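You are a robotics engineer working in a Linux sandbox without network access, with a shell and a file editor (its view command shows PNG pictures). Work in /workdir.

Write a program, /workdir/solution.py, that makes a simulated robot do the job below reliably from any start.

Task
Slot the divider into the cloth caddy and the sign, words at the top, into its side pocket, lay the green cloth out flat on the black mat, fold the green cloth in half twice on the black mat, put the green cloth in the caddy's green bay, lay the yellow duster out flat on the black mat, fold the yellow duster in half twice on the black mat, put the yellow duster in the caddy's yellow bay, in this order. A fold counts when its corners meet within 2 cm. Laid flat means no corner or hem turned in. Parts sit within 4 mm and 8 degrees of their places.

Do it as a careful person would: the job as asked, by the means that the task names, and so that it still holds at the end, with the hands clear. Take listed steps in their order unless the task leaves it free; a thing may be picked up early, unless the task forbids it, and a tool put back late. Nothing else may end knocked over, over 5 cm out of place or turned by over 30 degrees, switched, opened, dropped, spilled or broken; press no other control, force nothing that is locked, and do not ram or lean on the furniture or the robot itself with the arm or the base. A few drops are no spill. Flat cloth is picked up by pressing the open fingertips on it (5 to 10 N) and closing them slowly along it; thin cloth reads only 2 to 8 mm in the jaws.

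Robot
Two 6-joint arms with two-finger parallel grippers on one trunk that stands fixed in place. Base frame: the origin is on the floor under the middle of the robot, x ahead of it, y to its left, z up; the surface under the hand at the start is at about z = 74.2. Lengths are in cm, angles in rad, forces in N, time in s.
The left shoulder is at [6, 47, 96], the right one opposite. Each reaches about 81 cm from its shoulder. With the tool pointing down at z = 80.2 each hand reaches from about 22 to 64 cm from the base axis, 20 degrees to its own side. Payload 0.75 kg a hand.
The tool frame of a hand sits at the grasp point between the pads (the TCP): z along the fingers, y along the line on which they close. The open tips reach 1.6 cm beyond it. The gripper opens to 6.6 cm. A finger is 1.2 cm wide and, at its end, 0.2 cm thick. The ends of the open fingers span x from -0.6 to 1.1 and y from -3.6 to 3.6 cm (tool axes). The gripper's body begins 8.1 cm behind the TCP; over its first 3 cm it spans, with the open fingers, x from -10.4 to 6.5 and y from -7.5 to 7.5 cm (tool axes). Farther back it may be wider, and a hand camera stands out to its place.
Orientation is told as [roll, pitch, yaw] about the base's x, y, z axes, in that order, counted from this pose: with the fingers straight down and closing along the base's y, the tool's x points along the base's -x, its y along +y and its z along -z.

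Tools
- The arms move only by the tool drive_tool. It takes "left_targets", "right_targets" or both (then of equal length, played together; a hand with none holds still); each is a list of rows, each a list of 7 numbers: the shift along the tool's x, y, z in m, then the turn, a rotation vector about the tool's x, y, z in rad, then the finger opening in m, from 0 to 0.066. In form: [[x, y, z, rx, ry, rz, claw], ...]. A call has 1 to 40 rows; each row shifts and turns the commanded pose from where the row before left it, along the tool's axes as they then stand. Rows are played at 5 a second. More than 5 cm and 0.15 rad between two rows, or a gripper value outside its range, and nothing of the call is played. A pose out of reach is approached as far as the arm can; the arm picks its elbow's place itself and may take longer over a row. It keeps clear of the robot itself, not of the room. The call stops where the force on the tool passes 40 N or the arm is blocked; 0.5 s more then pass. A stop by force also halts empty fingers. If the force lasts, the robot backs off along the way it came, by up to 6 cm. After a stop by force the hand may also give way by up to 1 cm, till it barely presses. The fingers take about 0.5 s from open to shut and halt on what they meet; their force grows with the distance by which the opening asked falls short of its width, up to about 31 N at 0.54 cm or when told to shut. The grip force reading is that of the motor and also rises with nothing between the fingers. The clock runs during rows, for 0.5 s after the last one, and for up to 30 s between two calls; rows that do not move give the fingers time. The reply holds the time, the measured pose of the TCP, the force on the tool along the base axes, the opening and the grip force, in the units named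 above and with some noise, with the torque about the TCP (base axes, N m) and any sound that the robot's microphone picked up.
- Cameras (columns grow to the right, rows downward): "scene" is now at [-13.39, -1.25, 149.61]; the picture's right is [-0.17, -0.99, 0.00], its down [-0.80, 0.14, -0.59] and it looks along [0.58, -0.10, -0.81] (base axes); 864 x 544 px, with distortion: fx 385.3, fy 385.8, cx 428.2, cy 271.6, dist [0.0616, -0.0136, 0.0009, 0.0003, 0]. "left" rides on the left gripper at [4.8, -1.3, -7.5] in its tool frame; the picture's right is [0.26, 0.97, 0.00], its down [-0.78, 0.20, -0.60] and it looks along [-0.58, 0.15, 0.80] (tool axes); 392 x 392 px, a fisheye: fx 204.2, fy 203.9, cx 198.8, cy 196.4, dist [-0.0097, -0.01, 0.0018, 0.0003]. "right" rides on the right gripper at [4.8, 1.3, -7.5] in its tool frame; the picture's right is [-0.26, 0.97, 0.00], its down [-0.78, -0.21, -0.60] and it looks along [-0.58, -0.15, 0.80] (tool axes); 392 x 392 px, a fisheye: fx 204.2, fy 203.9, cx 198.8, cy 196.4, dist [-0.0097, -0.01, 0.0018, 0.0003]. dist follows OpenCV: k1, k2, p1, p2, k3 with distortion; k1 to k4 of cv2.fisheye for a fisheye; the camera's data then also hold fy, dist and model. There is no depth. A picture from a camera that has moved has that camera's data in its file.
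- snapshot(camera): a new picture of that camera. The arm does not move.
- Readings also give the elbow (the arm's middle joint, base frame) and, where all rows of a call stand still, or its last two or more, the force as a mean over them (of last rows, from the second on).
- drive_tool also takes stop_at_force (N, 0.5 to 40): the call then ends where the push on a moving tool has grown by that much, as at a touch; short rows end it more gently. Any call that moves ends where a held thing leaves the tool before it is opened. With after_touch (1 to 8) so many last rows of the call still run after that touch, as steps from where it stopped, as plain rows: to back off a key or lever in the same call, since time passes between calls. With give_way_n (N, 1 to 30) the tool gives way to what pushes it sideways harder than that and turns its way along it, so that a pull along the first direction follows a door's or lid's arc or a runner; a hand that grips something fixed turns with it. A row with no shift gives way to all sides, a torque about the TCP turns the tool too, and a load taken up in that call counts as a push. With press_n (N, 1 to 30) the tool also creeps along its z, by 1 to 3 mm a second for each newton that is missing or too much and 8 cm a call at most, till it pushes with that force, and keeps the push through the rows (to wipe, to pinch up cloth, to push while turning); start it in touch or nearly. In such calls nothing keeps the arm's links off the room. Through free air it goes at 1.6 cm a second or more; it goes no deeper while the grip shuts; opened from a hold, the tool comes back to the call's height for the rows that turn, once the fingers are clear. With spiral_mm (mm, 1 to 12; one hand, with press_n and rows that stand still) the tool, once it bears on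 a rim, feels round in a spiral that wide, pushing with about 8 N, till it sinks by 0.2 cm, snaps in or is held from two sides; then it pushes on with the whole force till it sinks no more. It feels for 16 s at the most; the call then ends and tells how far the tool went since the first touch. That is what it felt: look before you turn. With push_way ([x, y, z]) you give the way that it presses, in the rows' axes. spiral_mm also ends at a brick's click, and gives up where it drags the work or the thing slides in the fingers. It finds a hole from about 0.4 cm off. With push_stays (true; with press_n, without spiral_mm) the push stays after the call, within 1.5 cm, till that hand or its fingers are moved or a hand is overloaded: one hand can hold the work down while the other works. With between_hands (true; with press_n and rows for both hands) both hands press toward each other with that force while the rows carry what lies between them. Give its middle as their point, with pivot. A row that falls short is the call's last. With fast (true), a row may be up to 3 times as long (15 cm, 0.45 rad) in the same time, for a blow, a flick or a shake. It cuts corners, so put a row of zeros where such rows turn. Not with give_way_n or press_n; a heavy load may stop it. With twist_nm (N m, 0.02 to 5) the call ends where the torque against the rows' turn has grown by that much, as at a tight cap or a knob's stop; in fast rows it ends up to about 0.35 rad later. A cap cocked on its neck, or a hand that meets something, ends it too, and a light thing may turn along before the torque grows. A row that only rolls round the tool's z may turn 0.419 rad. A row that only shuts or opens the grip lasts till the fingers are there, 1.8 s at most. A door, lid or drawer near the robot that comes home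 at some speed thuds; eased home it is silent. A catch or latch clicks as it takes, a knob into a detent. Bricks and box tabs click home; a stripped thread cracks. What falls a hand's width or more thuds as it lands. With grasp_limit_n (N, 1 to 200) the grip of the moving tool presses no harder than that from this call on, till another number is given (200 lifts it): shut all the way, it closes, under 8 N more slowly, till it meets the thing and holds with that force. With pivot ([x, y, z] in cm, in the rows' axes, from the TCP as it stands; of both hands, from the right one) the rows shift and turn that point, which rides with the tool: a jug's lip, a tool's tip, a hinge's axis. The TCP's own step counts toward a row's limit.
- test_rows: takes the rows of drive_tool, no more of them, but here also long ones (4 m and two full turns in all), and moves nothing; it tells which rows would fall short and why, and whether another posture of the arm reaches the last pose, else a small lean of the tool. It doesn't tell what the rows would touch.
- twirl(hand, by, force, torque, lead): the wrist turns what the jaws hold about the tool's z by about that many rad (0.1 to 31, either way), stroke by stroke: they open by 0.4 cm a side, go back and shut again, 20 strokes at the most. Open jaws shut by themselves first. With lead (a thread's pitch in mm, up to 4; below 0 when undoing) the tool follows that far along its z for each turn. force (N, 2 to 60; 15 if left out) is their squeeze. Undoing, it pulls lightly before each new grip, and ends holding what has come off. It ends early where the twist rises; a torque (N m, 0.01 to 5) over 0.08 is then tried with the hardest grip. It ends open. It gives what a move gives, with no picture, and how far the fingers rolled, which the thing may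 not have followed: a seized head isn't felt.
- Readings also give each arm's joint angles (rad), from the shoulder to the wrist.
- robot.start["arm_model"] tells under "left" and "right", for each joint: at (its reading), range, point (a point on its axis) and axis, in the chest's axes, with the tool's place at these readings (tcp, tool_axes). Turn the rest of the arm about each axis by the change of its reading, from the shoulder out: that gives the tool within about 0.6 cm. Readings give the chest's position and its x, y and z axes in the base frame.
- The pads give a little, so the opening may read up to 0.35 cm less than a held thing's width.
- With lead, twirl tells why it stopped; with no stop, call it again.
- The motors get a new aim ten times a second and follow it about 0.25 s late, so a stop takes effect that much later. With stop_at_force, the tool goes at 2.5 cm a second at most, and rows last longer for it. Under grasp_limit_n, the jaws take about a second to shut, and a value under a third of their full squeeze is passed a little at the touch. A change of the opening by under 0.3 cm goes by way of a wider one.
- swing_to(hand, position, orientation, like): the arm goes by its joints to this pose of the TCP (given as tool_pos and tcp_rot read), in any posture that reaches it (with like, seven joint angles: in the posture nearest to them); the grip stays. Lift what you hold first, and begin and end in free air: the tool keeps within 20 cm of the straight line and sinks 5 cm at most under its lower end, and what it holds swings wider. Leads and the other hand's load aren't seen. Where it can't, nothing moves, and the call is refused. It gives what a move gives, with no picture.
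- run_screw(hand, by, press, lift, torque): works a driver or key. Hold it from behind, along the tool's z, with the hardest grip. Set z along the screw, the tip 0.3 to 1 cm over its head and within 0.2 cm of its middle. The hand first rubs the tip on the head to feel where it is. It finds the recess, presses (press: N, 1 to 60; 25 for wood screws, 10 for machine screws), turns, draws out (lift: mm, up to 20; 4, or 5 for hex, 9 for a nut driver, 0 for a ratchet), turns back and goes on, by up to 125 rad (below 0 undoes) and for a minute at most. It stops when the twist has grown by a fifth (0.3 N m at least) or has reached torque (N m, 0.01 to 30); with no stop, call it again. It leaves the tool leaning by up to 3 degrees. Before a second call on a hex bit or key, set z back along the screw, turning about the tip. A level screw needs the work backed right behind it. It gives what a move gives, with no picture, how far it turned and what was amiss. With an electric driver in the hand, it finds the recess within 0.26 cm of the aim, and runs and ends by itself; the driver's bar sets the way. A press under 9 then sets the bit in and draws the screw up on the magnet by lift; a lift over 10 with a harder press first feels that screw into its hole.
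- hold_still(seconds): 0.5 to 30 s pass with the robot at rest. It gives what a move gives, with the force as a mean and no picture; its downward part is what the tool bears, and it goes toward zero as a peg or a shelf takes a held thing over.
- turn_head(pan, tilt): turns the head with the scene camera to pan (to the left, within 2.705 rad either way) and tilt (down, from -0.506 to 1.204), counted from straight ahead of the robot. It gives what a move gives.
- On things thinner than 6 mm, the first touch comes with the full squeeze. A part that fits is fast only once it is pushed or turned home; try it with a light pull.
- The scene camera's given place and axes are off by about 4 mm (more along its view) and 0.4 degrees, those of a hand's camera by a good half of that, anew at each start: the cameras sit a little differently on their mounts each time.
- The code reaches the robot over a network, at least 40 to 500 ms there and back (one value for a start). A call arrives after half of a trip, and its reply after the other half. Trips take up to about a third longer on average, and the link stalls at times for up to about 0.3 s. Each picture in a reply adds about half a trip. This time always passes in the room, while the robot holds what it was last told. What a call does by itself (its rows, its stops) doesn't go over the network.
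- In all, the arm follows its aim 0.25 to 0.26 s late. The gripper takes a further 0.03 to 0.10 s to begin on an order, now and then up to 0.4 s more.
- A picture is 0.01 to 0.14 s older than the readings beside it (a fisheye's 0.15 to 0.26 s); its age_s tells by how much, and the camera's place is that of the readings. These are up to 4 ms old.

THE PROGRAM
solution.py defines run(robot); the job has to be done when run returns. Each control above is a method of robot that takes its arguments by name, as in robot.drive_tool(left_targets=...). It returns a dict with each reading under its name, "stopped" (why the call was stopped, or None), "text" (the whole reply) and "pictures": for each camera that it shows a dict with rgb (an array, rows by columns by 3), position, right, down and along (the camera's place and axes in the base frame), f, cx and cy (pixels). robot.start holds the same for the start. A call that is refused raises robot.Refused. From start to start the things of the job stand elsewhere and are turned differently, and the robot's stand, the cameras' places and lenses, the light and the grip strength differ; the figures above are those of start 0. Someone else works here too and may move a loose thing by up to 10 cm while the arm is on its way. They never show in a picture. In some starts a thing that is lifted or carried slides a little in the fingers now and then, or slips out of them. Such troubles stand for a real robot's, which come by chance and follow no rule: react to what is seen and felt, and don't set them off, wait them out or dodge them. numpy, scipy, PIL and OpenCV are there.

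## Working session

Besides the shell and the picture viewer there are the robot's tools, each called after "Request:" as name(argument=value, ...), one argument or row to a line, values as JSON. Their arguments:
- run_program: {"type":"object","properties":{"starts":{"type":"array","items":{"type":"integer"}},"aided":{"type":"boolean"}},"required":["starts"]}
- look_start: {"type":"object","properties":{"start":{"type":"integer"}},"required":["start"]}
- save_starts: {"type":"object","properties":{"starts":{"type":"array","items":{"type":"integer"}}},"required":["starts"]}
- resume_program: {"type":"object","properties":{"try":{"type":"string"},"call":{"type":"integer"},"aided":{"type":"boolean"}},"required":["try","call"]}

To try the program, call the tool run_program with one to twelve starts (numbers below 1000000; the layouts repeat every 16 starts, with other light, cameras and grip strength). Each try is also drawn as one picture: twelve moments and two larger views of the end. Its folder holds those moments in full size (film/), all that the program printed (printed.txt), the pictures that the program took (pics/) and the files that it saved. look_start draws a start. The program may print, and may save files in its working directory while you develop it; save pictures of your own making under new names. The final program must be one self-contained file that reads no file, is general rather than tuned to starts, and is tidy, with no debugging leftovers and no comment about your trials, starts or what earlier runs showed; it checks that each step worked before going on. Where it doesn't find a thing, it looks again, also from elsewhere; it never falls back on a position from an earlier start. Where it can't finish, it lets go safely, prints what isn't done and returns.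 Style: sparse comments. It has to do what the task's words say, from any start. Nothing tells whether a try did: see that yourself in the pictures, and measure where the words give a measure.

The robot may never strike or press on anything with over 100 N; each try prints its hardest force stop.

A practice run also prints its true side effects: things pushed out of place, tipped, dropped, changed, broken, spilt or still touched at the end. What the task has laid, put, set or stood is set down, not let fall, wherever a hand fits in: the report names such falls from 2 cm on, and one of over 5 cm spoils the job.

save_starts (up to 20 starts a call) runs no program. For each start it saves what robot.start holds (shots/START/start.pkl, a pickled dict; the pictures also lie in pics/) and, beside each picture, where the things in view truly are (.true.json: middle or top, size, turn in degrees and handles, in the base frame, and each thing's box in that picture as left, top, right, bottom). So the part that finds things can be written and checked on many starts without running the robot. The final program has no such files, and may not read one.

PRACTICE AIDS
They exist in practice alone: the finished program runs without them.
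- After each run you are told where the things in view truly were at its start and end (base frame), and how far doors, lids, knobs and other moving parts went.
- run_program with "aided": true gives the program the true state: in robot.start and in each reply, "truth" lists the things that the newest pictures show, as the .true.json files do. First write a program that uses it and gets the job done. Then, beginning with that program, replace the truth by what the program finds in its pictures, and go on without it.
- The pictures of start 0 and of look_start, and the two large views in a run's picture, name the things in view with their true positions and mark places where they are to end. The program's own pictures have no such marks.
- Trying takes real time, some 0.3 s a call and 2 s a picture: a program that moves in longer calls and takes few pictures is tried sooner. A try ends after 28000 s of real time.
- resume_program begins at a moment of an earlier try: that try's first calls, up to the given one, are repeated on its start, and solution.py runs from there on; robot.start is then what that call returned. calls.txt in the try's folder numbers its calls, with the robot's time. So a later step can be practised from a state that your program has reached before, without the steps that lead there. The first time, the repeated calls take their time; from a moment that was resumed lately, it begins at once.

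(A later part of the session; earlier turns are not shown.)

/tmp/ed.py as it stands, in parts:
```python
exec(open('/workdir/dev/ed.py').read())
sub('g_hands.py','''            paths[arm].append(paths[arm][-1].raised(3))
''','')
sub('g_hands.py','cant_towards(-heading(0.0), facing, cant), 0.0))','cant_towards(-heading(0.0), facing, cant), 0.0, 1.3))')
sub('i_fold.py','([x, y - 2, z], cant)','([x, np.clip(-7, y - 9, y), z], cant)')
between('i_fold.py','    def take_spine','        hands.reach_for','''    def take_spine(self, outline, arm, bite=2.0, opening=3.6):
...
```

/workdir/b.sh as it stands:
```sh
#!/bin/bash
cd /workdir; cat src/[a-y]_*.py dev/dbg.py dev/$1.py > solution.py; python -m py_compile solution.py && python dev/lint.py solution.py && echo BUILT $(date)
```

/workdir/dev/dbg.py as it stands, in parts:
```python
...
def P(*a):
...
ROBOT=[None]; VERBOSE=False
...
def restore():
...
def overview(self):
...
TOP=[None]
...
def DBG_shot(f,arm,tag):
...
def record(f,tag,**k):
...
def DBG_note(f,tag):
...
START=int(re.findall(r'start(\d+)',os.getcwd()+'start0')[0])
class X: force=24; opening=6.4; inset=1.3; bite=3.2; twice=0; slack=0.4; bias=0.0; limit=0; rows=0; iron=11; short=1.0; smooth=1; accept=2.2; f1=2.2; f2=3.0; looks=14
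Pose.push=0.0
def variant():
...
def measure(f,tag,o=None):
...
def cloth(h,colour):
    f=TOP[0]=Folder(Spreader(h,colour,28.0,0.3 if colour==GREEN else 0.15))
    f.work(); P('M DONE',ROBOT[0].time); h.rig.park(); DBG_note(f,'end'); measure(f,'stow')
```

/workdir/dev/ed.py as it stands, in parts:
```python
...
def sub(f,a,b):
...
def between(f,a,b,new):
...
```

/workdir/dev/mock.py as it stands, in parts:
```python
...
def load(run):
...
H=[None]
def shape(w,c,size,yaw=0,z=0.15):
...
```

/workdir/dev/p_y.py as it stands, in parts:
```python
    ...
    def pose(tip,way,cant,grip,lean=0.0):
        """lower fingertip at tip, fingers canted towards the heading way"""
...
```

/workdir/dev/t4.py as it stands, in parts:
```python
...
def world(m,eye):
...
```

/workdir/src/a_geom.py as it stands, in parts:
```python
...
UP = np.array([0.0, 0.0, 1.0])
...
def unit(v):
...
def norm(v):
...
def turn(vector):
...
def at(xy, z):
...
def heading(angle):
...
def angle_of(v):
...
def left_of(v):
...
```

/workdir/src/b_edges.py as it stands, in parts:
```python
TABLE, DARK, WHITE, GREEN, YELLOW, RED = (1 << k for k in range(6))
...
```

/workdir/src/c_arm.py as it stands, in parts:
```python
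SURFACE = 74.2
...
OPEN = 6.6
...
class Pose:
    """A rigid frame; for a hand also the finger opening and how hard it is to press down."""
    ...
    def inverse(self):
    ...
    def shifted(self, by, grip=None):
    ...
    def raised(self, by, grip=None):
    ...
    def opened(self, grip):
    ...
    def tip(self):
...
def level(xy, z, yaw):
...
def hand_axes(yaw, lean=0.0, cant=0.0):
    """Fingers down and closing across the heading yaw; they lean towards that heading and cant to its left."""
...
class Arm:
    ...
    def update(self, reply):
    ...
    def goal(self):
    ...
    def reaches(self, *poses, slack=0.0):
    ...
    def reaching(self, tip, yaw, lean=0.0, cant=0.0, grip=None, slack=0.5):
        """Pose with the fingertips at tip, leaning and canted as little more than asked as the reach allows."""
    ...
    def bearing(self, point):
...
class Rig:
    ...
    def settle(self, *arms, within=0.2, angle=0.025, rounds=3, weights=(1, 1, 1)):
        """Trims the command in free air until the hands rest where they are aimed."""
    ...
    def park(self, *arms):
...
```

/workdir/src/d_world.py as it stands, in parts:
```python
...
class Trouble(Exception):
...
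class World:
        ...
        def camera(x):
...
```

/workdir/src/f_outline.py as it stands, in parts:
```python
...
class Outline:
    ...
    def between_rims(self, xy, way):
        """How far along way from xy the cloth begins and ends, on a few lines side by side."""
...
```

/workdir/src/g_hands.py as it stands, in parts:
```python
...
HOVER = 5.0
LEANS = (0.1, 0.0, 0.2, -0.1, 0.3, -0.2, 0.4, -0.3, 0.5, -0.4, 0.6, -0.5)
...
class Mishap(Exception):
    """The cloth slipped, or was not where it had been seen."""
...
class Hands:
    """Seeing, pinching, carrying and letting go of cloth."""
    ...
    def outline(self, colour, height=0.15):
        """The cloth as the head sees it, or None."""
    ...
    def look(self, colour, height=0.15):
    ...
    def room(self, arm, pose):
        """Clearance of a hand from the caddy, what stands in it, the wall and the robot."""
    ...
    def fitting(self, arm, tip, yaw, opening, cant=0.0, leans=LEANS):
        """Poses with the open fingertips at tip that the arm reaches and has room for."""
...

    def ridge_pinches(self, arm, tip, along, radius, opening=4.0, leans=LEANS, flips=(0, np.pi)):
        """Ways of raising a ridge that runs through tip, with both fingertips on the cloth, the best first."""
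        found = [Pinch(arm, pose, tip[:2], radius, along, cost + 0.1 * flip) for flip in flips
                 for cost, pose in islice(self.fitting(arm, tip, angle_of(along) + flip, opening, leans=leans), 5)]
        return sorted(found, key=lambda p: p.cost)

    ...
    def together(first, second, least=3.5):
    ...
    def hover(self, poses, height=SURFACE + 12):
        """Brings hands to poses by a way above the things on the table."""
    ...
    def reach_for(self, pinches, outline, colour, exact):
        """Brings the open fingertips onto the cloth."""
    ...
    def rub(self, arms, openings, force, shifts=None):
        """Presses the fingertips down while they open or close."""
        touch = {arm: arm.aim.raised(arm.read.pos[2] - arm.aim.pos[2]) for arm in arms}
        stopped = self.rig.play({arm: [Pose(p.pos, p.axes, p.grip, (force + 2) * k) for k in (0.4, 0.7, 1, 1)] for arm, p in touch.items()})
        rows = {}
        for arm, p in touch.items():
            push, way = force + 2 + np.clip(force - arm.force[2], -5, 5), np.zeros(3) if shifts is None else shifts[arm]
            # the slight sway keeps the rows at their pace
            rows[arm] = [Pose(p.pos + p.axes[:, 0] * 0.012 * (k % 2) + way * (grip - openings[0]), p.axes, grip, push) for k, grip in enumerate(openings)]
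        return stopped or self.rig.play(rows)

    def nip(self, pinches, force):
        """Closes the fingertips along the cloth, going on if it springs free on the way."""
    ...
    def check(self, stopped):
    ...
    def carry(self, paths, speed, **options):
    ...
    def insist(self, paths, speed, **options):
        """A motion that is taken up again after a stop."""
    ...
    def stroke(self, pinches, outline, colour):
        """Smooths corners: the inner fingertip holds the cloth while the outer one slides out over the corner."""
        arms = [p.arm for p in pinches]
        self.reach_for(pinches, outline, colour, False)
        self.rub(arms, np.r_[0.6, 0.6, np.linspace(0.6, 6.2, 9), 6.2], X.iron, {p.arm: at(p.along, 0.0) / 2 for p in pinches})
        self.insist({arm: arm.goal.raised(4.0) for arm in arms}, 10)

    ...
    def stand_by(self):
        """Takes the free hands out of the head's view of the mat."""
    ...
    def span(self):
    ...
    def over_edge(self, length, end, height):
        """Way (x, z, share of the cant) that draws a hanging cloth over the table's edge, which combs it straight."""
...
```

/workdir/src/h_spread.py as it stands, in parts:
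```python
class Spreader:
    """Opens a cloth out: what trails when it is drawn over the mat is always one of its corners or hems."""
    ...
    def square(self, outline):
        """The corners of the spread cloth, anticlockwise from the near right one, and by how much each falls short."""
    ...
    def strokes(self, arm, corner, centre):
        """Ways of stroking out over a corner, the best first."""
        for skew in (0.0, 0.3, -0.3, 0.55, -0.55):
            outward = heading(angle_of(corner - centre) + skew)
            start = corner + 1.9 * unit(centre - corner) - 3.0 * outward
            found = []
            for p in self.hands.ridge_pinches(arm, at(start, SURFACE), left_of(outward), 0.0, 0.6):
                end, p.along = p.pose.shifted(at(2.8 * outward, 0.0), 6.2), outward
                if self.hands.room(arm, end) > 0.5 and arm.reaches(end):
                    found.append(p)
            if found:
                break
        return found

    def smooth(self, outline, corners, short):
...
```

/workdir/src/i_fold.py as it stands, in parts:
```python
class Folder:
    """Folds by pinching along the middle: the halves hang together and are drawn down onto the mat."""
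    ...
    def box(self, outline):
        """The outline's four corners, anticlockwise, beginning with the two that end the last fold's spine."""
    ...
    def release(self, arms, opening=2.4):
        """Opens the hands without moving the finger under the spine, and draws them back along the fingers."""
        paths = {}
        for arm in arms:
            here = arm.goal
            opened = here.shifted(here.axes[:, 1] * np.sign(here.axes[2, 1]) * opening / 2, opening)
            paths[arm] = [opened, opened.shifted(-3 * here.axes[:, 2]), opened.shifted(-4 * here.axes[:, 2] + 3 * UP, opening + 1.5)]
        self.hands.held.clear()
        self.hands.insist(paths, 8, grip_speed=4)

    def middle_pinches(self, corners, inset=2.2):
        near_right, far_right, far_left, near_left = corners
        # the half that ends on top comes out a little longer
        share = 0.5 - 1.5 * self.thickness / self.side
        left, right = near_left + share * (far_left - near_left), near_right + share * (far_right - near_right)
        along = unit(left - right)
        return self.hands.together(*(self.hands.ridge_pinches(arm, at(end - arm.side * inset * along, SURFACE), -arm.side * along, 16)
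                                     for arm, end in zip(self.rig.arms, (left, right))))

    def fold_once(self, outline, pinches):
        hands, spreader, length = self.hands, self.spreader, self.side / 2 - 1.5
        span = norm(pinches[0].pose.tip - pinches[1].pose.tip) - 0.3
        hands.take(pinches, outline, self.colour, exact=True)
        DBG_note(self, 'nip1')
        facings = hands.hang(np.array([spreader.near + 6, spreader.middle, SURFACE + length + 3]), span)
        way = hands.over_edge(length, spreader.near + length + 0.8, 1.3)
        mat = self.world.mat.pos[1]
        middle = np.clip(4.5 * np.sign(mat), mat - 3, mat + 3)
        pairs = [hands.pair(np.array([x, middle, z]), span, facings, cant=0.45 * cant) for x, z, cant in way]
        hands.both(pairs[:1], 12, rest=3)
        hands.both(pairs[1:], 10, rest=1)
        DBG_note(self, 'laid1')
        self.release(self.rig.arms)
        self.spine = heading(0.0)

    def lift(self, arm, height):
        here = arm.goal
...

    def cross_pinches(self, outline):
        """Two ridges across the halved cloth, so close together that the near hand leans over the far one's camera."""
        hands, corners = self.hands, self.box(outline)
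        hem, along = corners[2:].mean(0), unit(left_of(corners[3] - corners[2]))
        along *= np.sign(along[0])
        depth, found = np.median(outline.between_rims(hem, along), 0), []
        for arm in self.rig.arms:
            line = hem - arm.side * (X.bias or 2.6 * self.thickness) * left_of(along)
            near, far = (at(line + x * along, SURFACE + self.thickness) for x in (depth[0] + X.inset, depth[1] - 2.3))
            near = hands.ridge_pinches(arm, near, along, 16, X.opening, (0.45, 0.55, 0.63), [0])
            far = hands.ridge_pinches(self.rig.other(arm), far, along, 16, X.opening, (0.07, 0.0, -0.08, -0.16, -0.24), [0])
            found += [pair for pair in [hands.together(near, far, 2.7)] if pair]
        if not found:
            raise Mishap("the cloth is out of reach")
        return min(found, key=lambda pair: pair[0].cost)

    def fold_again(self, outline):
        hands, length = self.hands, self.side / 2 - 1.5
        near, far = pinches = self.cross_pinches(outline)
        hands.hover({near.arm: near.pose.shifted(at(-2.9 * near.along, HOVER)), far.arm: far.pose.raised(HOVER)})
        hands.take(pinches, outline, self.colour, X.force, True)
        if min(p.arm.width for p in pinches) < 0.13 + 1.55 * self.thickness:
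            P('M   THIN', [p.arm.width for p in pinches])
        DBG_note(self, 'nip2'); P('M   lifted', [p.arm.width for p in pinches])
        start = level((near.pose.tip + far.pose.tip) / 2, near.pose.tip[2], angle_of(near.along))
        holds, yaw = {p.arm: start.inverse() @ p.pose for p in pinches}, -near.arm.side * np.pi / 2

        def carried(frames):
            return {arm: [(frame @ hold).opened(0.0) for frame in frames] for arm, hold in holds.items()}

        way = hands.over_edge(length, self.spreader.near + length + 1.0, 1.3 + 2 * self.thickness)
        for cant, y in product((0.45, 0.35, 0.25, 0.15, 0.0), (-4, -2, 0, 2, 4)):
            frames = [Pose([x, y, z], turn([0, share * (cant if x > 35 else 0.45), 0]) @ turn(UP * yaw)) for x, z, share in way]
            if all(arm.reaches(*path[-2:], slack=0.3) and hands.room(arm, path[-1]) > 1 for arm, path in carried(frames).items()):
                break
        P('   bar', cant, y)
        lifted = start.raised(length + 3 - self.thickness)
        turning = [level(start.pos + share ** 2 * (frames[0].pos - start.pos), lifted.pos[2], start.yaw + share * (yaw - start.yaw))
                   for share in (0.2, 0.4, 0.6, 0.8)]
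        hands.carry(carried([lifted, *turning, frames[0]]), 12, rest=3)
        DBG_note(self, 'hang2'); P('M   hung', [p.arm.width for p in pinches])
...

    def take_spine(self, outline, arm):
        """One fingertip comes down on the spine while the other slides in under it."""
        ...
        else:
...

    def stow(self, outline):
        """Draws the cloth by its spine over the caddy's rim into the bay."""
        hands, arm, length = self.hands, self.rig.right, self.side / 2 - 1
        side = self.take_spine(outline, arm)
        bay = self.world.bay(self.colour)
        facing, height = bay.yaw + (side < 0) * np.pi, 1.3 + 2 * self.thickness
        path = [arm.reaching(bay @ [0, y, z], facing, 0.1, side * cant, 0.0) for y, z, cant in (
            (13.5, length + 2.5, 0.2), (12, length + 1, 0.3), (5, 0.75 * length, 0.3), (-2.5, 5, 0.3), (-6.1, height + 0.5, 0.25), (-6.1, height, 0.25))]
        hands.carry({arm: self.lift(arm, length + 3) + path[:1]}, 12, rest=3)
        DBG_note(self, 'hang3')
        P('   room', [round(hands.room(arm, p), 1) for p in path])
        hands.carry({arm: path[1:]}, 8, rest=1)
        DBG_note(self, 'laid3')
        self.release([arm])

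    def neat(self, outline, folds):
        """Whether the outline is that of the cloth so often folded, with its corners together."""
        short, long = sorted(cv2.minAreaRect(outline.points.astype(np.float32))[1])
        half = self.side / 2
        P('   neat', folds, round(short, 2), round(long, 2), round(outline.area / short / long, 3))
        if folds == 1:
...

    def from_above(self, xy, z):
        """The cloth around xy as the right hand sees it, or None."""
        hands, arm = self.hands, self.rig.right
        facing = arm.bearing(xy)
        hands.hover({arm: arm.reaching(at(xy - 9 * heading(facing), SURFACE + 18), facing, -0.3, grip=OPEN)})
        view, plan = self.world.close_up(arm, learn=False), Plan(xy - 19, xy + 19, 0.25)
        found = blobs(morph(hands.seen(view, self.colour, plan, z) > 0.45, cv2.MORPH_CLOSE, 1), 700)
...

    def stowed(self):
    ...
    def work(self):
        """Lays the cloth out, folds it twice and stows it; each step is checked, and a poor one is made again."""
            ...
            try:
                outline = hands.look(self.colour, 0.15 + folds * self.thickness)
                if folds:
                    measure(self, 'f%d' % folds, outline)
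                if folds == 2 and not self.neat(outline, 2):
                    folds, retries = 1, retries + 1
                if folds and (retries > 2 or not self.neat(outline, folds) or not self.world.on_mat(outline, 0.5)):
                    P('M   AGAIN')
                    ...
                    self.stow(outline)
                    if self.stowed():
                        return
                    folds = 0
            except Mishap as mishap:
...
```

View /workdir/v/a.png

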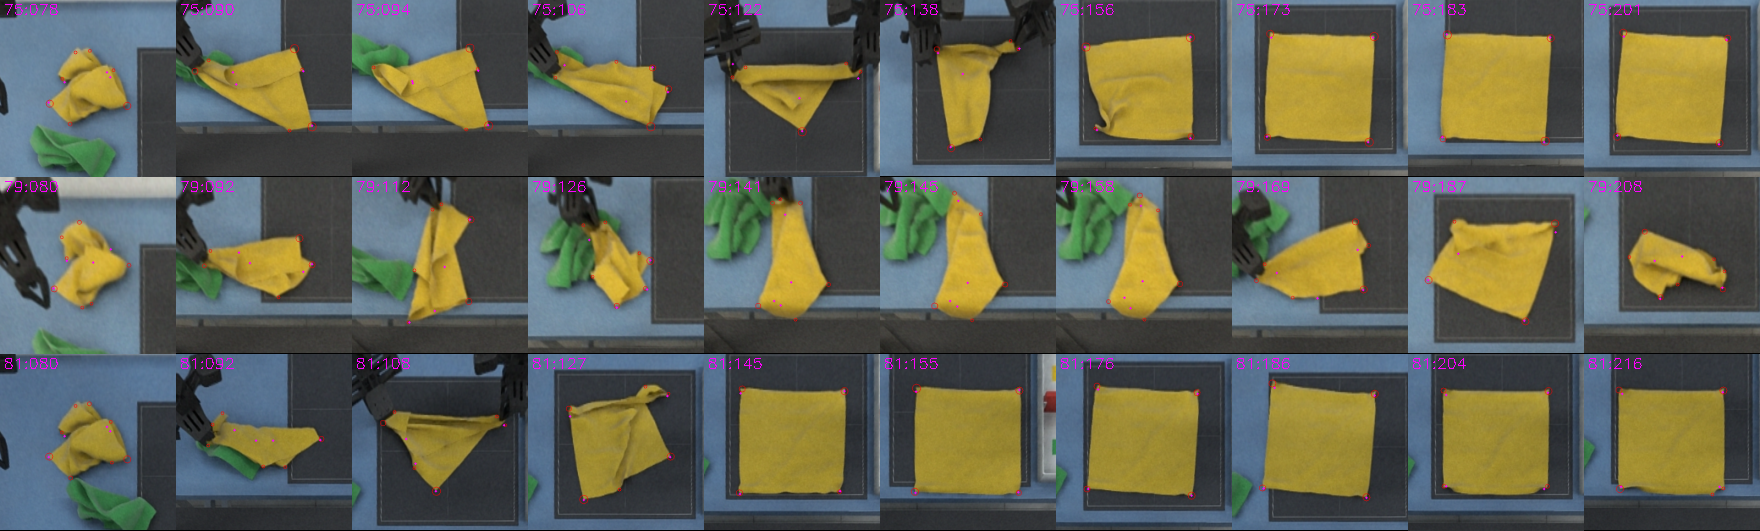

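```bash
cd /workdir && cp -r src dev/old/src_0415 && cat dev/ed.py && cat dev/mock.py && cat dev/t_m.py 2>/dev/null | head -40 && sed -n 1,248p src/d_world.py
```

```text
def _p(f): return f if f.startswith('/') else '/workdir/'+f if '/' in f else '/workdir/src/'+f
def sub(f,a,b):
    f=_p(f); s=open(f).read(); assert s.count(a)==1,(f,a,s.count(a)); open(f,'w').write(s.replace(a,b))
def between(f,a,b,new):
    f=_p(f); s=open(f).read(); i=s.index(a); j=s.index(b,i) if b else len(s); open(f,'w').write(s[:i]+new+s[j:])
exec(open('/workdir/dev/util.py').read())
src=''.join(open(f).read() for f in sorted(glob.glob('/workdir/src/[a-y]_*.py')))
os.makedirs('/tmp/mock',exist_ok=True); os.chdir('/tmp/mock')
exec(src+open('/workdir/dev/dbg.py').read())
def P(*a): print(*a)
class FR: n=0; time=0; truth={}
ROBOT[0]=FR
for k in ('DBG_look','DBG_note','DBG_shot','DBG_aim','DBG_hand','measure'): globals()[k]=lambda *a,**k:None
def load(run):
    f=sorted(glob.glob(f'/workdir/runs/{run}/ck*.pkl'))[0]
    sp,n,tr=_Un(open(f,'rb')).load(); w=sp.world
    w.edge=w.plan.xy[w.table & (np.abs(w.plan.xy[..., 1]) < 15), 0].min(); w.gaze=(0,.9)
    fit=Fitter(w); w.fitted=list(fit.plates); return w
def fake_play(self,paths,**k):
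    h=H[0]; worst={}
    n=max(len(p) for p in paths.values())
    for i in range(n):
        for a,p in paths.items():
            a.aim=a.sent=a.read=p[min(i,len(p)-1)]; a.width=max(a.aim.grip,0.4)
            worst[a.name+' slack']=min(worst.get(a.name+' slack',99),a.slack(a.aim)); worst[a.name+' room']=min(worst.get(a.name+' room',99),h.room(a,a.goal.opened(a.aim.grip)))
            worst[a.name+' z']=min(worst.get(a.name+' z',99),(a.goal@a.body(a.aim.grip))[:,2].min()-SURFACE+1)
        worst['gap']=min(worst.get('gap',99),gap(*((a,a.goal.opened(a.aim.grip)) for a in self.arms))-1.5)
    bad={k:round(v,1) for k,v in worst.items() if v<0.3}
    if bad: print('   BAD',n,bad,[a.goal.tip for a in paths],[s.function for s in __import__('inspect').stack()[2:5]])
    FR.time+=n*.2+.5
Rig.play=fake_play
Hands.locate=lambda *a:np.zeros(6)
H=[None]
def shape(w,c,size,yaw=0,z=0.15):
    return Outline(w.plan,w.plan.fill(rectangle(level(c,0,yaw),size)),SURFACE+z)
exec(open('/workdir/dev/mock.py').read())
for run in ('025_start34','025_start48','025_start40'):
  for colour in (GREEN,YELLOW):
    w=load(run); h=H[0]=Hands(w); sp=Spreader(h,colour,28.0,0.3); f=Folder(sp); my=w.mat.pos[1]
    print(run,colour,w.mat.pos)
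    _s=Hands.span; Hands.span=lambda s:min(_s(s),25)
    for far in (0,1):
        o=shape(w,(44.3,sp.middle),(28,28),0.03); sp.doubtful=[c.xy for c in o.corners if (c.xy[0]>44)!=far]
        h.stand_by(); sp.open_further(o); print('t',FR.time)
    Hands.span=_s
    h.stand_by(); sp.smooth(o,sp.square(o)[0],[2]*4); print('smooth',FR.time)
    h.stand_by(); f.fold_once(o,f.middle_pinches(sp.square(o)[0])); print('f1',FR.time)
    h.stand_by(); f.fold_again(shape(w,(38,my+(1.5 if my>1 else -1.5)),(14.6,28),0.04*(colour==GREEN)-0.02)); print('f2',FR.time)
    h.stand_by(); f.stow(shape(w,(38,2 if my>1 else -4),(15,14.5))); print('stow',FR.time); xy=w.bay(colour).pos[:2]; a=w.rig.right; p=a.reaching(at(xy-9*heading(a.bearing(xy)),SURFACE+18),a.bearing(xy),-0.3,grip=OPEN); print('above',p.axes[:,2]); h.hover({a:p}); w.rig.park()
    if colour==GREEN: continue
    o=shape(w,(38,30),(12,16)); h.stand_by(); sp.open_further(o); print('trail',FR.time); h.stand_by()
    h.recover()
    o=shape(w,w.bay(YELLOW).pos,(12,13)); h.stand_by(); sp.open_further(o); print('tray',FR.time); h.stand_by()


MAT_SIZE = (39.0, 37.0)
TRAY_SIZE = (37.64, 18.64, 4.0)
TRAY_FLOOR = 0.2
BAY_SIZE = 17.4
BAY_OFFSET = {GREEN: -9.6, YELLOW: 9.62}
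LABEL_SIZE = (3.96, 10.97)
POCKET, POCKET_SIZE = np.array([0, -10.31, 1.4]), (5.76, 2.0, 2.8)
FINGER = ((1.9, -0.9, 0.9, 0.5), (-2.5, -1.3, 1.5, 2.6), (-3.5, -1.5, 2.3, 4.5), (-6, -2.2, 2.3, 5), (-9, -2.5, 2.0, 5))


class Trouble(Exception):
    pass


def blobs(mask, least):
    """Connected regions of at least so many pixels, largest first."""
    count, labels, stats, _ = cv2.connectedComponentsWithStats(mask.astype(np.uint8), connectivity=4)
    order = 1 + np.argsort(-stats[1:, cv2.CC_STAT_AREA])
    return [labels == k for k in order[:12] if stats[k, cv2.CC_STAT_AREA] >= least]


def disc(radius):
    return cv2.getStructuringElement(cv2.MORPH_ELLIPSE, (2 * int(radius) + 1,) * 2)


def morph(mask, operation, radius):
    return cv2.morphologyEx(mask.astype(np.uint8), operation, disc(radius)) > 0


def finger_mask(view, tool, width):
    mask = np.zeros(view.rgb.shape[:2], np.uint8)
    for side in (-1, 1):
        rings = np.array([[[x, side * (width / 2 + y), z] for x, y in ((x0, -0.15), (x1, -0.15), (x1, y1), (x0, y1))]
                          for z, x0, x1, y1 in FINGER])
        for a, b in zip(rings, rings[1:]):
            for t in np.arange(4) / 4:
                corners = np.vstack([a + (b - a) * t, a + (b - a) * (t + 0.25)])
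                cv2.fillConvexPoly(mask, cv2.convexHull(view.project(tool @ corners).astype(np.int32)), 1)
    rows, columns = np.indices(mask.shape)
    return (mask > 0) | (np.hypot(columns - view.centre[0], rows - view.centre[1]) > view.focal[0]) | (
        rows > view.centre[1] + 0.75 * view.focal[1])


class Plan:
    """A top-down grid over the table."""

    def __init__(self, low, high, step):
        self.low, self.step = np.array(low, float), step
        self.xy = np.stack(np.meshgrid(*(np.arange(a, b, step) for a, b in zip(low, high)), indexing="ij"), -1)

    def classes(self, view, z):
        pixels = view.project(at(self.xy, z)).astype(np.float32)
        return cv2.remap(view.classes, pixels, None, cv2.INTER_NEAREST, borderMode=cv2.BORDER_CONSTANT)

    def cell(self, xy):
        return (np.asarray(xy)[..., :2] - self.low) / self.step

    def value(self, grid, xy, outside=0.0):
        return sample(grid.astype(np.float32), self.cell(xy)[..., ::-1], outside)

    def fill(self, polygon):
        mask = np.zeros(self.xy.shape[:2], np.uint8)
        cv2.fillPoly(mask, [np.round(self.cell(polygon)[:, ::-1] * 8).astype(np.int32)], 1, shift=3)
        return mask > 0

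    def distance(self, mask):
        return cv2.distanceTransform((~mask).astype(np.uint8), cv2.DIST_L2, 5) * self.step


def rectangle(pose, size, margin=0.0):
    return (pose @ at(np.array([[-1, -1], [1, -1], [1, 1], [-1, 1]]) * (np.array(size[:2]) / 2 + margin), 0.0))[:, :2]


def box_distance(points, pose, size):
    beyond = np.abs(pose.inverse() @ points) - np.asarray(size) / 2
    return float((np.linalg.norm(np.maximum(beyond, 0), axis=-1) + np.minimum(beyond.max(-1), 0)).min())


def planar(pose, x):
    return pose.twisted(np.r_[x[0], x[1], 0, 0, 0, x[2]])


def mat_edges():
    return Edges.rectangle(np.zeros(3), MAT_SIZE, DARK, TABLE, 0.7)


def caddy_edges(eye):
    labels = [Edges.rectangle([x, 0, 0.26], LABEL_SIZE, colour, WHITE, 0.5) for colour, x in BAY_OFFSET.items()]
    return Edges(Edges.silhouette(np.array([0, 0, 1.82]), TRAY_SIZE, eye, WHITE, TABLE | DARK, 0.6, foot=0.05),
                 Edges.silhouette(POCKET, POCKET_SIZE, eye, WHITE, TABLE, 0.4, foot=0.05), *labels)


class World:
    """Cameras and the things that stay: table, mat and caddy."""

    def __init__(self, rig):
        self.rig, self.robot = rig, rig.robot
        self.plan = Plan((12, -85), (92, 85), 0.25)
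        self.balance = {}
        self.head_error = np.zeros(6)
        self.mat = self.caddy = self.table = self.edge = self.gaze = None
        self.fitted = []

    def view(self, camera):
        view = View(self.robot.snapshot(camera=camera)["pictures"][camera])
        colour = table_colour(view.rgb)
        self.balance[camera] = self.balance.get(camera, TABLE_COLOUR) if colour is None else colour
        view.balance = self.balance[camera]
        view.classes = classify(view.rgb, view.balance)
        return view

    def overview(self):
        view = self.view("scene")
        view.pos, view.axes = view.pos + self.head_error[:3], turn(self.head_error[3:]) @ view.axes
        return view

    def landmarks(self, eye):
        parts = [(mat_edges(), self.mat), (caddy_edges(self.caddy.inverse() @ eye), self.caddy)]
        parts += [(plate.edges(self.caddy @ plate.seat, eye, 0.6), self.caddy @ plate.seat) for plate in self.fitted[:1]]
        return Edges(*(edges.moved(pose.pos, pose.axes) for edges, pose in parts))

    def caddy_gap(self, points):
        """Clearance of points from the caddy's walls and its pocket."""
        x, y, z = TRAY_SIZE
        walls = [((0, k * (y / 2 - 0.3)), (x, 0.6, z)) for k in (-1, 1)] + [((k * (x / 2 - 0.3), 0), (0.6, y, z)) for k in (-1, 1)]
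        gaps = [box_distance(points, self.caddy @ level(xy, 1.8, 0.0), size) for xy, size in walls]
        return min(gaps + [box_distance(points, self.caddy @ Pose(POCKET), POCKET_SIZE)])

    def bay(self, colour):
        return self.caddy @ Pose([BAY_OFFSET[colour], 0, TRAY_FLOOR])

    def on_mat(self, outline, margin=0.0):
        return (np.abs(self.mat.inverse() @ at(outline.points, SURFACE))[:, :2] < np.array(MAT_SIZE) / 2 + margin).all()

    def glance(self, pan, tilt):
        self.rig.note(self.robot.turn_head(pan=self.gaze[0] + pan, tilt=min(self.gaze[1] + tilt, 1.2)))

    def survey(self):
        for self.gaze in ((0.0, 0.9), (0.0, 1.05), (0.3, 0.85), (-0.3, 0.85)):
            self.glance(0.0, 0.0)
            if self.find_fixtures(self.view("scene")):
                return
        raise Trouble("the mat and the caddy were not found")

    def find_fixtures(self, view):
        plan = self.plan
        classes = plan.classes(view, SURFACE)
        blue = blobs(morph(classes == TABLE, cv2.MORPH_OPEN, 2), 1500)
        if not blue:
            return False
        top = cv2.boxPoints(cv2.minAreaRect(plan.xy[np.any(blue, 0)].astype(np.float32)))
        self.table = plan.fill(top)
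        self.edge = plan.xy[self.table & (np.abs(plan.xy[..., 1]) < 15), 0].min()
        dark = blobs(morph(morph(self.table & (classes == DARK), cv2.MORPH_CLOSE, 2), cv2.MORPH_OPEN, 4), 9000)
        caddy = self.spot_caddy(view)
        if not dark or caddy is None:
            return False
        centre, _, degrees = cv2.minAreaRect(plan.xy[dark[0]].astype(np.float32))
        mat = level(centre, SURFACE, caddy.yaw + wrap(np.radians(degrees) - caddy.yaw, np.pi / 2))
        x, fitted, _ = fit_edges(view, lambda x: mat_edges(), lambda x: lambda p: view.project(planar(mat, x) @ p),
                                 np.zeros(3), [1, 1, 0.05], (8, 4, 2))
        mat, own = planar(mat, x), (mat_edges(), caddy_edges(caddy.inverse() @ view.pos))

        def projector(x):
            # the caddy's points are told from the mat's by their height
            return lambda p: view.project(np.where(p[:, 2:] < -50, planar(mat, x[6:9]) @ (p + 100 * UP), planar(caddy, x[9:]) @ p),
                                          view.pos + x[:3], turn(x[3:6]) @ view.axes)

        both = Edges(own[0].moved(-100 * UP, np.eye(3)), own[1])
        x, fitted, _ = fit_edges(view, lambda x: both, projector, np.zeros(12),
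                                 np.r_[[0.8] * 3, [0.012] * 3, [3, 3, 0.1] * 2], (4, 3, 2, 2))
        self.head_error, self.mat, self.caddy = x[:6], planar(mat, x[6:9]), planar(caddy, x[9:])
        return fitted > 0.5 * len(both.points)

    def spot_caddy(self, view):
        plan = self.plan
        white = blobs(morph(self.table & (plan.classes(view, SURFACE + 2) == WHITE), cv2.MORPH_OPEN, 1), 3000)
        classes = plan.classes(view, SURFACE + TRAY_FLOOR)
        for region in white:
            inside = plan.fill(cv2.convexHull(plan.xy[region].astype(np.float32))[:, 0])
            labels = [blobs(inside & (classes == colour), 200) for colour in (GREEN, YELLOW)]
            if all(labels):
                green, yellow = (plan.xy[found[0]].mean(0) for found in labels)
                return level((green + yellow) / 2, SURFACE, angle_of(yellow - green))
        return None

    def track_caddy(self, view):
        """Follows the caddy in an overview, in case it was moved."""
        edges = caddy_edges(self.caddy.inverse() @ view.pos)
        best = None
        for guess in (self.caddy, self.spot_caddy(view)):
            if guess is not None:
                x, fitted, _ = fit_edges(view, lambda x: edges, lambda x: lambda p: view.project(planar(guess, x) @ p),
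                                         np.zeros(3), [2, 2, 0.1], (8, 4, 2, 2))
                if best is None or fitted > best[0] + 10:
                    best = fitted, planar(guess, x)
        change = self.caddy.twist_to(best[1])
        if best[0] > 70 and (norm(change[:3]) > 0.25 or abs(change[5]) > 0.012):
            self.caddy = best[1]

    def close_up(self, arm, rough=False, learn=True):
        """A picture from a hand, placed by the mat and the caddy where they show."""
        view = self.view(arm.name)
        view.unmasked = view.classes.copy()
        view.classes[finger_mask(view, arm.read, arm.width)] = 0
        mount = arm.read.inverse() @ Pose(view.pos, view.axes)
        basis = arm.error_basis(arm.read)
        expected = basis @ arm.offsets

        def camera(x):
            return arm.read.twisted(x) @ mount

        def projector(x):
            lens = camera(x)
            return lambda p: view.project(p, lens.pos, lens.axes)

        edges = self.landmarks(camera(expected).pos)
        spread, reaches = ([1.5] * 3 + [0.12] * 3, (32, 20, 12, 6, 3, 2, 2)) if rough else ([1.0] * 3 + [0.04] * 3, (9, 5, 3, 2, 2))
        x, view.fitted, covariance = fit_edges(view, lambda x: edges, projector, expected, spread, reaches)
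        view.surprise = x - expected
        plausible = rough or (norm(view.surprise[:3]) < 1.0 and norm(view.surprise[3:]) < 0.05)
        if view.fitted < (90 if rough else 40) or not plausible:
            x, view.fitted = expected, 0
        elif learn and view.fitted >= 90:
            arm.learn(x, covariance / 12)
        lens = camera(x)
        view.pos, view.axes = lens.pos, lens.axes
        view.tool = arm.pose.twisted(x - basis @ arm.offsets)
        return view

    def calibrate(self):
        rig, mat = self.rig, self.mat.pos
        for arm in rig.arms:
            inward = -arm.side * np.pi / 2
            stations = [(mat[0] - 12, 12, 21, 0.6, 0.15), (mat[0] - 12, 13, 14, 1.0, 0.0), (mat[0] + 4, 19, 15, 0.9, 0.3),
                        (mat[0] - 9, 6, 15, 0.55, 0.4), (mat[0] - 10, 16, 16, 0.15, 0.0)]
            seen = 0
            for x, aside, height, facing, lean in stations:
                pose = Pose([x, mat[1] + arm.side * aside, SURFACE + height], hand_axes(facing * inward, lean), OPEN)
                while not arm.reaches(pose, slack=0.5):
                    pose = pose.shifted(unit(at(arm.shoulder - pose.pos, 0.0)))
                rig.move({arm: pose}, rest=1)
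                seen += self.close_up(arm, rough=seen < 3).fitted > 0
            rig.park(arm)
            if seen < 2:
                raise Trouble(f"the {arm.name} hand's camera did not find the mat")
```

```bash
cd /workdir && cat > /tmp/e1.py <<'E'
exec(open('/workdir/dev/ed.py').read())
f='i_fold.py'
sub(f,"""        # the half that ends on top comes out a little longer
        share = 0.5 - 1.5 * self.thickness / self.side""","""        # the half that ends on top comes out longer, and the other one is to show under it
        share = 0.5 - 2.7 * self.thickness / self.side""")
sub(f,"""        way = hands.over_edge(length, spreader.near + length + 0.8, 1.3)
        mat = self.world.mat.pos[1]
        middle = np.clip(4.5 * np.sign(mat), mat - 3, mat + 3)""","""        way = hands.over_edge(length, spreader.near + length - 0.5, 1.3)
        middle = max(self.world.mat.pos[1] - 3.7, -5.5)""")
between(f,"    def lift(self, arm, height):","    def take_spine",'''    def cross_pinches(self, outline):
        """Two ridges across the halved cloth, so close together that the left hand leans over the right one's camera."""
        hands, corners = self.hands, self.box(outline)
        hem, along = corners[2:].mean(0), unit(left_of(corners[3] - corners[2]))
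        along *= np.sign(along[0])
        depth = np.median(outline.between_rims(hem, along), 0)
        line = hem - X.bias * self.thickness * left_of(along)
        near, far = (at(line + x * along, SURFACE + self.thickness) for x in (depth[0] + X.inset, depth[1] - X.far))
        pair = hands.together(hands.ridge_pinches(self.rig.left, near, along, 16, X.opening, (0.45, 0.55, 0.63), [0]),
                              hands.ridge_pinches(self.rig.right, far, along, 16, X.opening, (0.15, 0.07, 0.0, -0.08, -0.16, -0.24), [0]), 2.5)
        if not pair:
            raise Mishap("the cloth is out of reach")
        return pair

    def fold_again(self, outline):
        hands, arms, length = self.hands, self.rig.arms, self.side / 2 - 1.5
        near, far = pinches = self.cross_pinches(outline)
        P('M   leans', [round(float(np.arcsin(p.pose.axes[0, 2])), 2) for p in pinches], *[np.round(p.pose.tip[:2], 1) for p in pinches])
        hands.hover({near.arm: near.pose.shifted(at(-2.9 * near.along, HOVER)), far.arm: far.pose.raised(HOVER)})
        hands.reach_for(pinches, outline, self.colour, True)
        DBG_rec(self, 'touch2')
        stopped = hands.nip(pinches, X.force)
        DBG_rec(self, 'nip2')
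        hands.held.update({p.arm: p for p in pinches})
        hands.check(stopped)
        start = level((near.pose.tip + far.pose.tip) / 2, near.pose.tip[2], angle_of(near.along))
        # any pull between the hands would draw the inner layer out of the fingers
        slack = max(norm(near.pose.tip - far.pose.tip) - hands.span(), 0) + X.slk
        holds = {p.arm: (start.inverse() @ p.pose).shifted([p.arm.side * slack / 2, 0, 0]) for p in pinches}

        def carried(frames):
            return {arm: [(frame @ hold).opened(0.0) for frame in frames] for arm, hold in holds.items()}

        way = hands.over_edge(length, self.spreader.near + length + 0.5, 1.3 + 2 * self.thickness)
        for cant, y in product((0.55, 0.45, 0.35, 0.25, 0.15, 0.0), np.maximum((-4, -6, -2, 0), self.world.mat.pos[1] - 9)):
            frames = [Pose([x, y, z], turn([0, share * (cant if x > 35 else 0.45), 0]) @ turn(-UP * np.pi / 2)) for x, z, share in way]
            if all(arm.reaches(*path[-2:], slack=0.3) and hands.room(arm, path[-1]) > 1 for arm, path in carried(frames).items()):
                break
        P('M   bar', cant, y)
        lifted = start.raised(length + 3 - self.thickness)
        turning = [level(start.pos + share ** 2 * (frames[0].pos - start.pos), lifted.pos[2], start.yaw - share * (np.pi / 2 + start.yaw))
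                   for share in (0.2, 0.4, 0.6, 0.8)]
        hands.carry(carried([start.raised(2.5), lifted]), 10, rest=1, grasp_limit_n=X.sq)
        self.rig.settle(*arms, within=0.4, angle=0.04, rounds=1)
        DBG_rec(self, 'lift2')
        hands.carry(carried([*turning, frames[0]]), 12, rest=3)
        DBG_rec(self, 'hang2'); DBG_shot(self, near.arm, 'hang2')
        hands.carry(carried(frames[1:]), 10, rest=1)
        DBG_rec(self, 'laid2')
        self.release(arms)

''')
between(f,"    def stow(self, outline):","    def neat",'''    def stow(self, outline):
        """Draws the cloth by its first spine over the caddy's rim into the bay."""
        hands, arm, length = self.hands, self.rig.right, self.side / 2 - 1
        self.spine = heading(-np.pi / 2 if X.spine == 1 else 0.0)
        side = self.take_spine(outline, arm)
        bay, here = self.world.bay(self.colour), arm.goal
        x, y, _ = bay.inverse() @ here.tip
        facing, height = bay.yaw + (side < 0) * np.pi, 1.3 + 2 * self.thickness
        top = X.tow if abs(x) < 5 and X.spine == 1 else length + 2.5
        path = [arm.reaching(at(here.tip, SURFACE + z), here.facing, 0.1, side * 0.3, 0.0) for z in (6, top)]
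        path += [arm.reaching(bay @ [0, y, z], facing, 0.1, side * 0.3, 0.0) for y, z in (
            (min(y - 0.5, 13.5), top), (11, min(top, length)), (5, 9.5), (-2.5, 5), (-6.1, height + 0.5), (-6.1, height))]
        P('M   stow', X.spine, 'top', top, 'room', [round(hands.room(arm, p), 1) for p in path[-3:]])
        hands.carry({arm: path[:3]}, 10, rest=2)
        DBG_note(self, 'hang3')
        hands.carry({arm: path[3:]}, 8, rest=1)
        DBG_note(self, 'laid3')
        self.release([arm])

''')
sub(f,"""        facing = arm.bearing(xy)
        hands.hover({arm: arm.reaching(at(xy - 9 * heading(facing), SURFACE + 18), facing, -0.3, grip=OPEN)})
""","""        turns = (hand_axes(arm.bearing(xy), lean) for lean in np.arange(-0.15, 0.8, 0.1))
        poses = [Pose(at(xy, z) - axes @ [2.3, 1.3, 20.5], axes, OPEN) for axes in turns]
        hands.hover({arm: next(filter(arm.reaches, poses), poses[-1])})
""")
sub(f,"""        self.release(self.rig.arms)
        self.spine = heading(0.0)
""","""        self.release(self.rig.arms)
        self.spine = heading(0.0)
""")
sub(f,"""                outline = hands.look(self.colour, 0.15 + folds * self.thickness)
""","""                outline = hands.look(self.colour, 0.15 + folds * self.thickness)
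                if ROBOT[0].time > X.until: raise Trouble('time')
""")
sub(f,"""                if folds == 2 and not self.neat(outline, 2):
                    folds, retries = 1, retries + 1
""","""                if folds == 2 and not self.neat(outline, 2):
                    folds, retries = 1, retries + 1
""")
sub(f,"""                    if self.stowed():
                        return
""","""                    if self.stowed() or X.once:
                        return
""")
sub('g_hands.py',"""for k in (0.4, 0.7, 1, 1)] for arm, p in touch.items()})""","""for k in (0.4, 0.7, 1, 1)] for arm, p in touch.items()},
                                grasp_limit_n=200)""")
sub('g_hands.py',"{p.arm: at(p.along, 0.0) / 2 for p in pinches})","{p.arm: p.pose.axes[:, 1] * np.sign(p.pose.axes[:2, 1] @ p.along) / 2 for p in pinches})")
sub('g_hands.py',"""opening=4.0, leans=LEANS, flips=(0, np.pi)):""","""opening=4.0, leans=LEANS, flips=(0, np.pi), cant=0.0):""")
sub('g_hands.py',"""islice(self.fitting(arm, tip, angle_of(along) + flip, opening, leans=leans), 5)]""","""islice(self.fitting(arm, tip, angle_of(along) + flip, opening, cant * np.cos(flip), leans), 5)]""")
sub('h_spread.py',"""left_of(outward), 0.0, 0.6):""","""left_of(outward), 0.0, 0.6, cant=-X.scant):""")
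sub(f,"self.hands.insist(paths, 8, grip_speed=4)","self.hands.insist(paths, 8, grip_speed=4, grasp_limit_n=200)")
sub('dev/dbg.py',"class X: force=24; opening=6.4; inset=1.3; bite=3.2; twice=0; slack=0.4; bias=0.0;","def DBG_rec(f,tag):\n    f.world.overview(); f.world.last=None; record(f,tag)\nclass X: force=24; opening=6.4; inset=1.5; far=2.0; slk=0.6; sq=200; spine=1; tow=10; scant=0.08; until=9999; once=0; bite=3.2; twice=0; slack=0.4; bias=2.1;")
sub('dev/dbg.py',"    f.work(); P('M DONE',ROBOT[0].time); h.rig.park(); DBG_note(f,'end'); measure(f,'stow')","    f.work(); P('M DONE',ROBOT[0].time)")
sub('dev/mock.py',"'DBG_hand','measure'","'DBG_hand','DBG_rec','measure'")
E
python /tmp/e1.py && cat > dev/p_z.py <<'E'
@guarded
def run(robot):
    variant(); f=restore(); TOP[0]=f; h=f.hands; colour=f.colour
    o=h.look(colour,0.15+f.thickness); measure(f,'f1',o)
    f.fold_again(o)
    o=h.look(colour,0.15+2*f.thickness); measure(f,'f2',o); f.from_above(o.centre,SURFACE+3*f.thickness)
    f.stow(o); f.stowed()
E
cat > dev/t_m.py <<'E'
exec(open('/workdir/dev/mock.py').read())
for run,dy in (('025_start34',1.5),('025_start34',0),('025_start48',-1.5),('025_start48',1.5),('025_start40',0)):
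  for colour in (GREEN,YELLOW):
    w=load(run); w.mat=w.mat.shifted([0,dy,0]); w.caddy=w.caddy.shifted([0,dy,0]); h=H[0]=Hands(w); sp=Spreader(h,colour,28.0,0.3); f=Folder(sp); my=w.mat.pos[1]
    print('==',run,colour,w.mat.pos)
    o=shape(w,(44.3,sp.middle),(28,28),0.03)
    if colour==GREEN:
        h.stand_by(); sp.smooth(o,sp.square(o)[0],[2]*4)
        h.stand_by(); f.fold_once(o,f.middle_pinches(sp.square(o)[0])); y=(w.rig.left.goal.tip[1]+w.rig.right.goal.tip[1])/2; print('mid',y)
        h.stand_by(); f.fold_again(shape(w,(37.3,y+0.3),(14.8,28),0.02)); y=(w.rig.left.goal.tip[1]+w.rig.right.goal.tip[1])/2
    h.stand_by(); f.stow(shape(w,(37.7,y-0.3),(15,14.5)))
    w.close_up=lambda *a,**k:1/0
    for xy in (w.bay(colour).pos[:2],np.array([38,y])):
        try: f.from_above(xy,75.)
        except ZeroDivisionError: print('above',w.rig.right.goal.axes[:,2],w.rig.right.goal.tip)
    w.rig.park()
E
python dev/t_m.py 2>&1 | grep -v 'touch\|pinched\|square'; ./b.sh p_z;  cat > dev/queue.txt <<'E'
036_start68 200 sq=10 bias=1.2
034_start60 329 sq=10
E
```

```text
== 025_start34 8 [47.42  5.44 74.2 ]
   smooth [10, 10] 2
   smooth [5, 1] 2
   BAD 12 {'left slack': 0.1} [array([36.42, 36.  , 93.2 ]), array([ 36.42, -36.  ,  93.2 ])] ['carry', 'hover', 'stand_by']
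mid 1.7410156867196056
Traceback (most recent call last):
  File "/workdir/dev/t_m.py", line 10, in <module>
    h.stand_by(); f.fold_again(shape(w,(37.3,y+0.3),(14.8,28),0.02)); y=(w.rig.left.goal.tip[1]+w.rig.right.goal.tip[1])/2
                  ~~~~~~~~~~~~^^^^^^^^^^^^^^^^^^^^^^^^^^^^^^^^^^^^^^
  File "<string>", line 1823, in fold_again
  File "<string>", line 1818, in cross_pinches
Mishap: the cloth is out of reach
BUILT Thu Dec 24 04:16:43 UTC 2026
```

```bash
cd /workdir && cat > dev/t_n.py <<'E'
exec(open('/workdir/dev/mock.py').read())
for run in ('025_start34','025_start48'):
  w=load(run); h=H[0]=Hands(w); sp=Spreader(h,GREEN,28.0,0.3); f=Folder(sp); print(run,w.mat.pos,[a.offsets[:6] for a in w.rig.arms]); h.stand_by()
  for x in (36.3,37.3,38.3):
    for yaw in (0,-0.1):
      r=[]
      for y in np.arange(-9,5,1.0):
        try: p=f.cross_pinches(shape(w,(x,y),(14.8,28),yaw)); r.append('%d:%.2f/%.2f'%(y,*[np.arcsin(q.pose.axes[0,2]) for q in p]))
        except Mishap: r.append('%d:--'%y)
      print(x,yaw,*r)
E
python dev/t_n.py; grep -h 'mat' runs/050*/printed.txt | head -0; python - <<'E'
import glob,json
v=[]
for f in sorted(glob.glob('/workdir/shots/*/pics/000_scene.true.json')):
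    t=json.load(open(f)); t=t if isinstance(t,list) else t.get('things',t)
    for q in t:
        if q['name']=='black mat': v.append((int(f.split('/')[3]),q['top'][:2]))
print(sorted(v))
E
```

```text
025_start34 [47.42  3.94 74.2 ] [array([ 0.01, -0.  , -0.01, -0.03,  0.03, -0.03]), array([-0.01,  0.  , -0.  ,  0.01, -0.01,  0.05])]
36.3 0 -9:-- -8:0.55/0.07 -7:0.55/0.07 -6:0.55/0.07 -5:0.55/0.07 -4:0.55/0.07 -3:0.55/0.07 -2:0.55/0.07 -1:0.55/0.07 0:0.55/0.07 1:0.55/0.07 2:-- 3:-- 4:--
36.3 -0.1 -9:0.55/0.07 -8:0.55/0.07 -7:0.55/0.07 -6:0.55/0.07 -5:0.55/0.07 -4:0.55/0.07 -3:0.55/0.07 -2:0.55/0.07 -1:0.55/0.07 0:0.55/0.07 1:0.55/0.07 2:0.55/0.07 3:-- 4:--
37.3 0 -9:-- -8:-- -7:0.55/0.07 -6:0.55/0.07 -5:0.55/0.07 -4:0.55/0.07 -3:0.55/0.07 -2:0.55/0.07 -1:0.55/0.07 0:0.55/0.07 1:0.63/0.15 2:-- 3:-- 4:--
37.3 -0.1 -9:0.55/0.07 -8:0.55/0.07 -7:0.55/0.07 -6:0.55/0.07 -5:0.55/0.07 -4:0.55/0.07 -3:0.55/0.07 -2:0.55/0.07 -1:0.55/0.07 0:0.55/0.07 1:0.55/0.07 2:0.63/0.15 3:-- 4:--
38.3 0 -9:-- -8:-- -7:0.55/0.07 -6:0.55/0.07 -5:0.55/0.07 -4:0.55/0.07 -3:0.55/0.07 -2:0.55/0.07 -1:0.55/0.07 0:0.63/0.15 1:0.63/0.15 2:-- 3:-- 4:--
38.3 -0.1 -9:0.55/0.07 -8:0.55/0.07 -7:0.55/0.07 -6:0.55/0.07 -5:0.55/0.07 -4:0.55/0.07 -3:0.55/0.07 -2:0.55/0.07 -1:0.55/0.07 0:0.55/0.07 1:0.63/0.15 2:-- 3:-- 4:--
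025_start48 [48.32 -5.3  74.2 ] [array([ 0.  , -0.  ,  0.  ,  0.03,  0.03, -0.01]), array([ 0.01, -0.  , -0.01, -0.02,  0.  ,  0.04])]
36.3 0 -9:-- -8:0.55/0.07 -7:0.55/0.07 -6:0.55/0.07 -5:0.55/0.07 -4:0.55/0.07 -3:0.55/0.07 -2:0.55/0.07 -1:0.55/0.07 0:0.55/0.07 1:0.55/0.07 2:0.55/0.07 3:-- 4:--
36.3 -0.1 -9:0.55/0.07 -8:0.55/0.07 -7:0.55/0.07 -6:0.55/0.07 -5:0.55/0.07 -4:0.55/0.07 -3:0.55/0.07 -2:0.55/0.07 -1:0.55/0.07 0:0.55/0.07 1:0.55/0.07 2:0.55/0.07 3:0.55/0.07 4:--
37.3 0 -9:-- -8:0.55/0.07 -7:0.55/0.07 -6:0.55/0.07 -5:0.55/0.07 -4:0.55/0.07 -3:0.55/0.07 -2:0.55/0.07 -1:0.55/0.07 0:0.55/0.07 1:0.55/0.07 2:0.55/0.07 3:0.63/0.15 4:--
37.3 -0.1 -9:0.55/0.07 -8:0.55/0.07 -7:0.55/0.07 -6:0.55/0.07 -5:0.55/0.07 -4:0.55/0.07 -3:0.55/0.07 -2:0.55/0.07 -1:0.55/0.07 0:0.55/0.07 1:0.55/0.07 2:0.55/0.07 3:0.63/0.15 4:--
38.3 0 -9:-- -8:-- -7:0.55/0.07 -6:0.55/0.07 -5:0.55/0.07 -4:0.55/0.07 -3:0.55/0.07 -2:0.55/0.07 -1:0.55/0.07 0:0.55/0.07 1:0.55/0.07 2:0.63/0.15 3:-- 4:--
38.3 -0.1 -9:0.55/0.07 -8:0.55/0.07 -7:0.55/0.07 -6:0.55/0.07 -5:0.55/0.07 -4:0.55/0.07 -3:0.55/0.07 -2:0.55/0.07 -1:0.55/0.07 0:0.55/0.07 1:0.55/0.07 2:0.63/0.15 3:-- 4:--
[(0, [47.7, -6.5]), (1, [47.7, -6.5]), (2, [47.7, 3.5]), (3, [47.7, 3.5]), (4, [47.7, -6.5]), (5, [47.7, -6.5]), (6, [47.7, -6.5]), (7, [47.7, -6.5]), (8, [47.7, -1.5]), (9, [47.7, -6.5]), (10, [47.7, -6.5]), (11, [47.7, -6.5]), (12, [47.7, -6.5]), (13, [47.7, 3.5]), (14, [47.7, -6.5]), (15, [47.7, 3.5])]
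```

```bash
cd /workdir && python - <<'E'
exec(open('/workdir/dev/ed.py').read())
sub('i_fold.py',"max(self.world.mat.pos[1] - 3.7, -5.5)","max(self.world.mat.pos[1] - 3.9, -4.0)")
sub('dev/t_m.py',"(('025_start34',1.5),('025_start34',0),('025_start48',-1.5),('025_start48',1.5),('025_start40',0))","(('025_start34',0),('025_start48',-1.5),('025_start40',0))")
E
python dev/t_m.py 2>&1 | grep -v 'touch\|pinched\|square'; ./b.sh p_z
```

```text
== 025_start34 8 [47.42  3.94 74.2 ]
   smooth [10, 10] 2
   smooth [5, 2] 2
   BAD 12 {'right slack': 0.3} [array([56.63, 15.32, 74.13]), array([57.33, -9.9 , 74.13])] ['stroke', 'smooth', '<module>']
mid 0.041091311145874165
M   leans [0.55, 0.07] [31.4 -0.4] [42.8 -0.2]
   BAD 17 {'right slack': 0.2} [array([28.51, -0.41, 79.5 ]), array([42.81, -0.15, 79.5 ])] ['carry', 'hover', 'fold_again']
M   bar 0.35 -4.0
   BAD 10 {'right slack': -0.5} [array([31.71, -0.35, 89.7 ]), array([42.51, -0.16, 89.7 ])] ['carry', 'fold_again', '<module>']
   BAD 20 {'right slack': 0.1} [array([21. ,  1.4, 89.7]), array([21. , -9.4, 89.7])] ['carry', 'fold_again', '<module>']
   BAD 19 {'right slack': 0.3} [array([42.92,  1.4 , 76.1 ]), array([42.92, -9.4 , 76.1 ])] ['carry', 'fold_again', '<module>']
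   BAD 8 {'right slack': -0.1} [array([42.96,  3.49, 82.72]), array([43.16, -9.12, 83.26])] ['insist', 'release', 'fold_again']
Traceback (most recent call last):
  File "/workdir/dev/t_m.py", line 11, in <module>
    h.stand_by(); f.stow(shape(w,(37.7,y-0.3),(15,14.5)))
                  ~~~~~~^^^^^^^^^^^^^^^^^^^^^^^^^^^^^^^^^
  File "<string>", line 1885, in stow
  File "<string>", line 1870, in take_spine
Mishap: the cloth is out of reach
BUILT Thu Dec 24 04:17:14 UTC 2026
```

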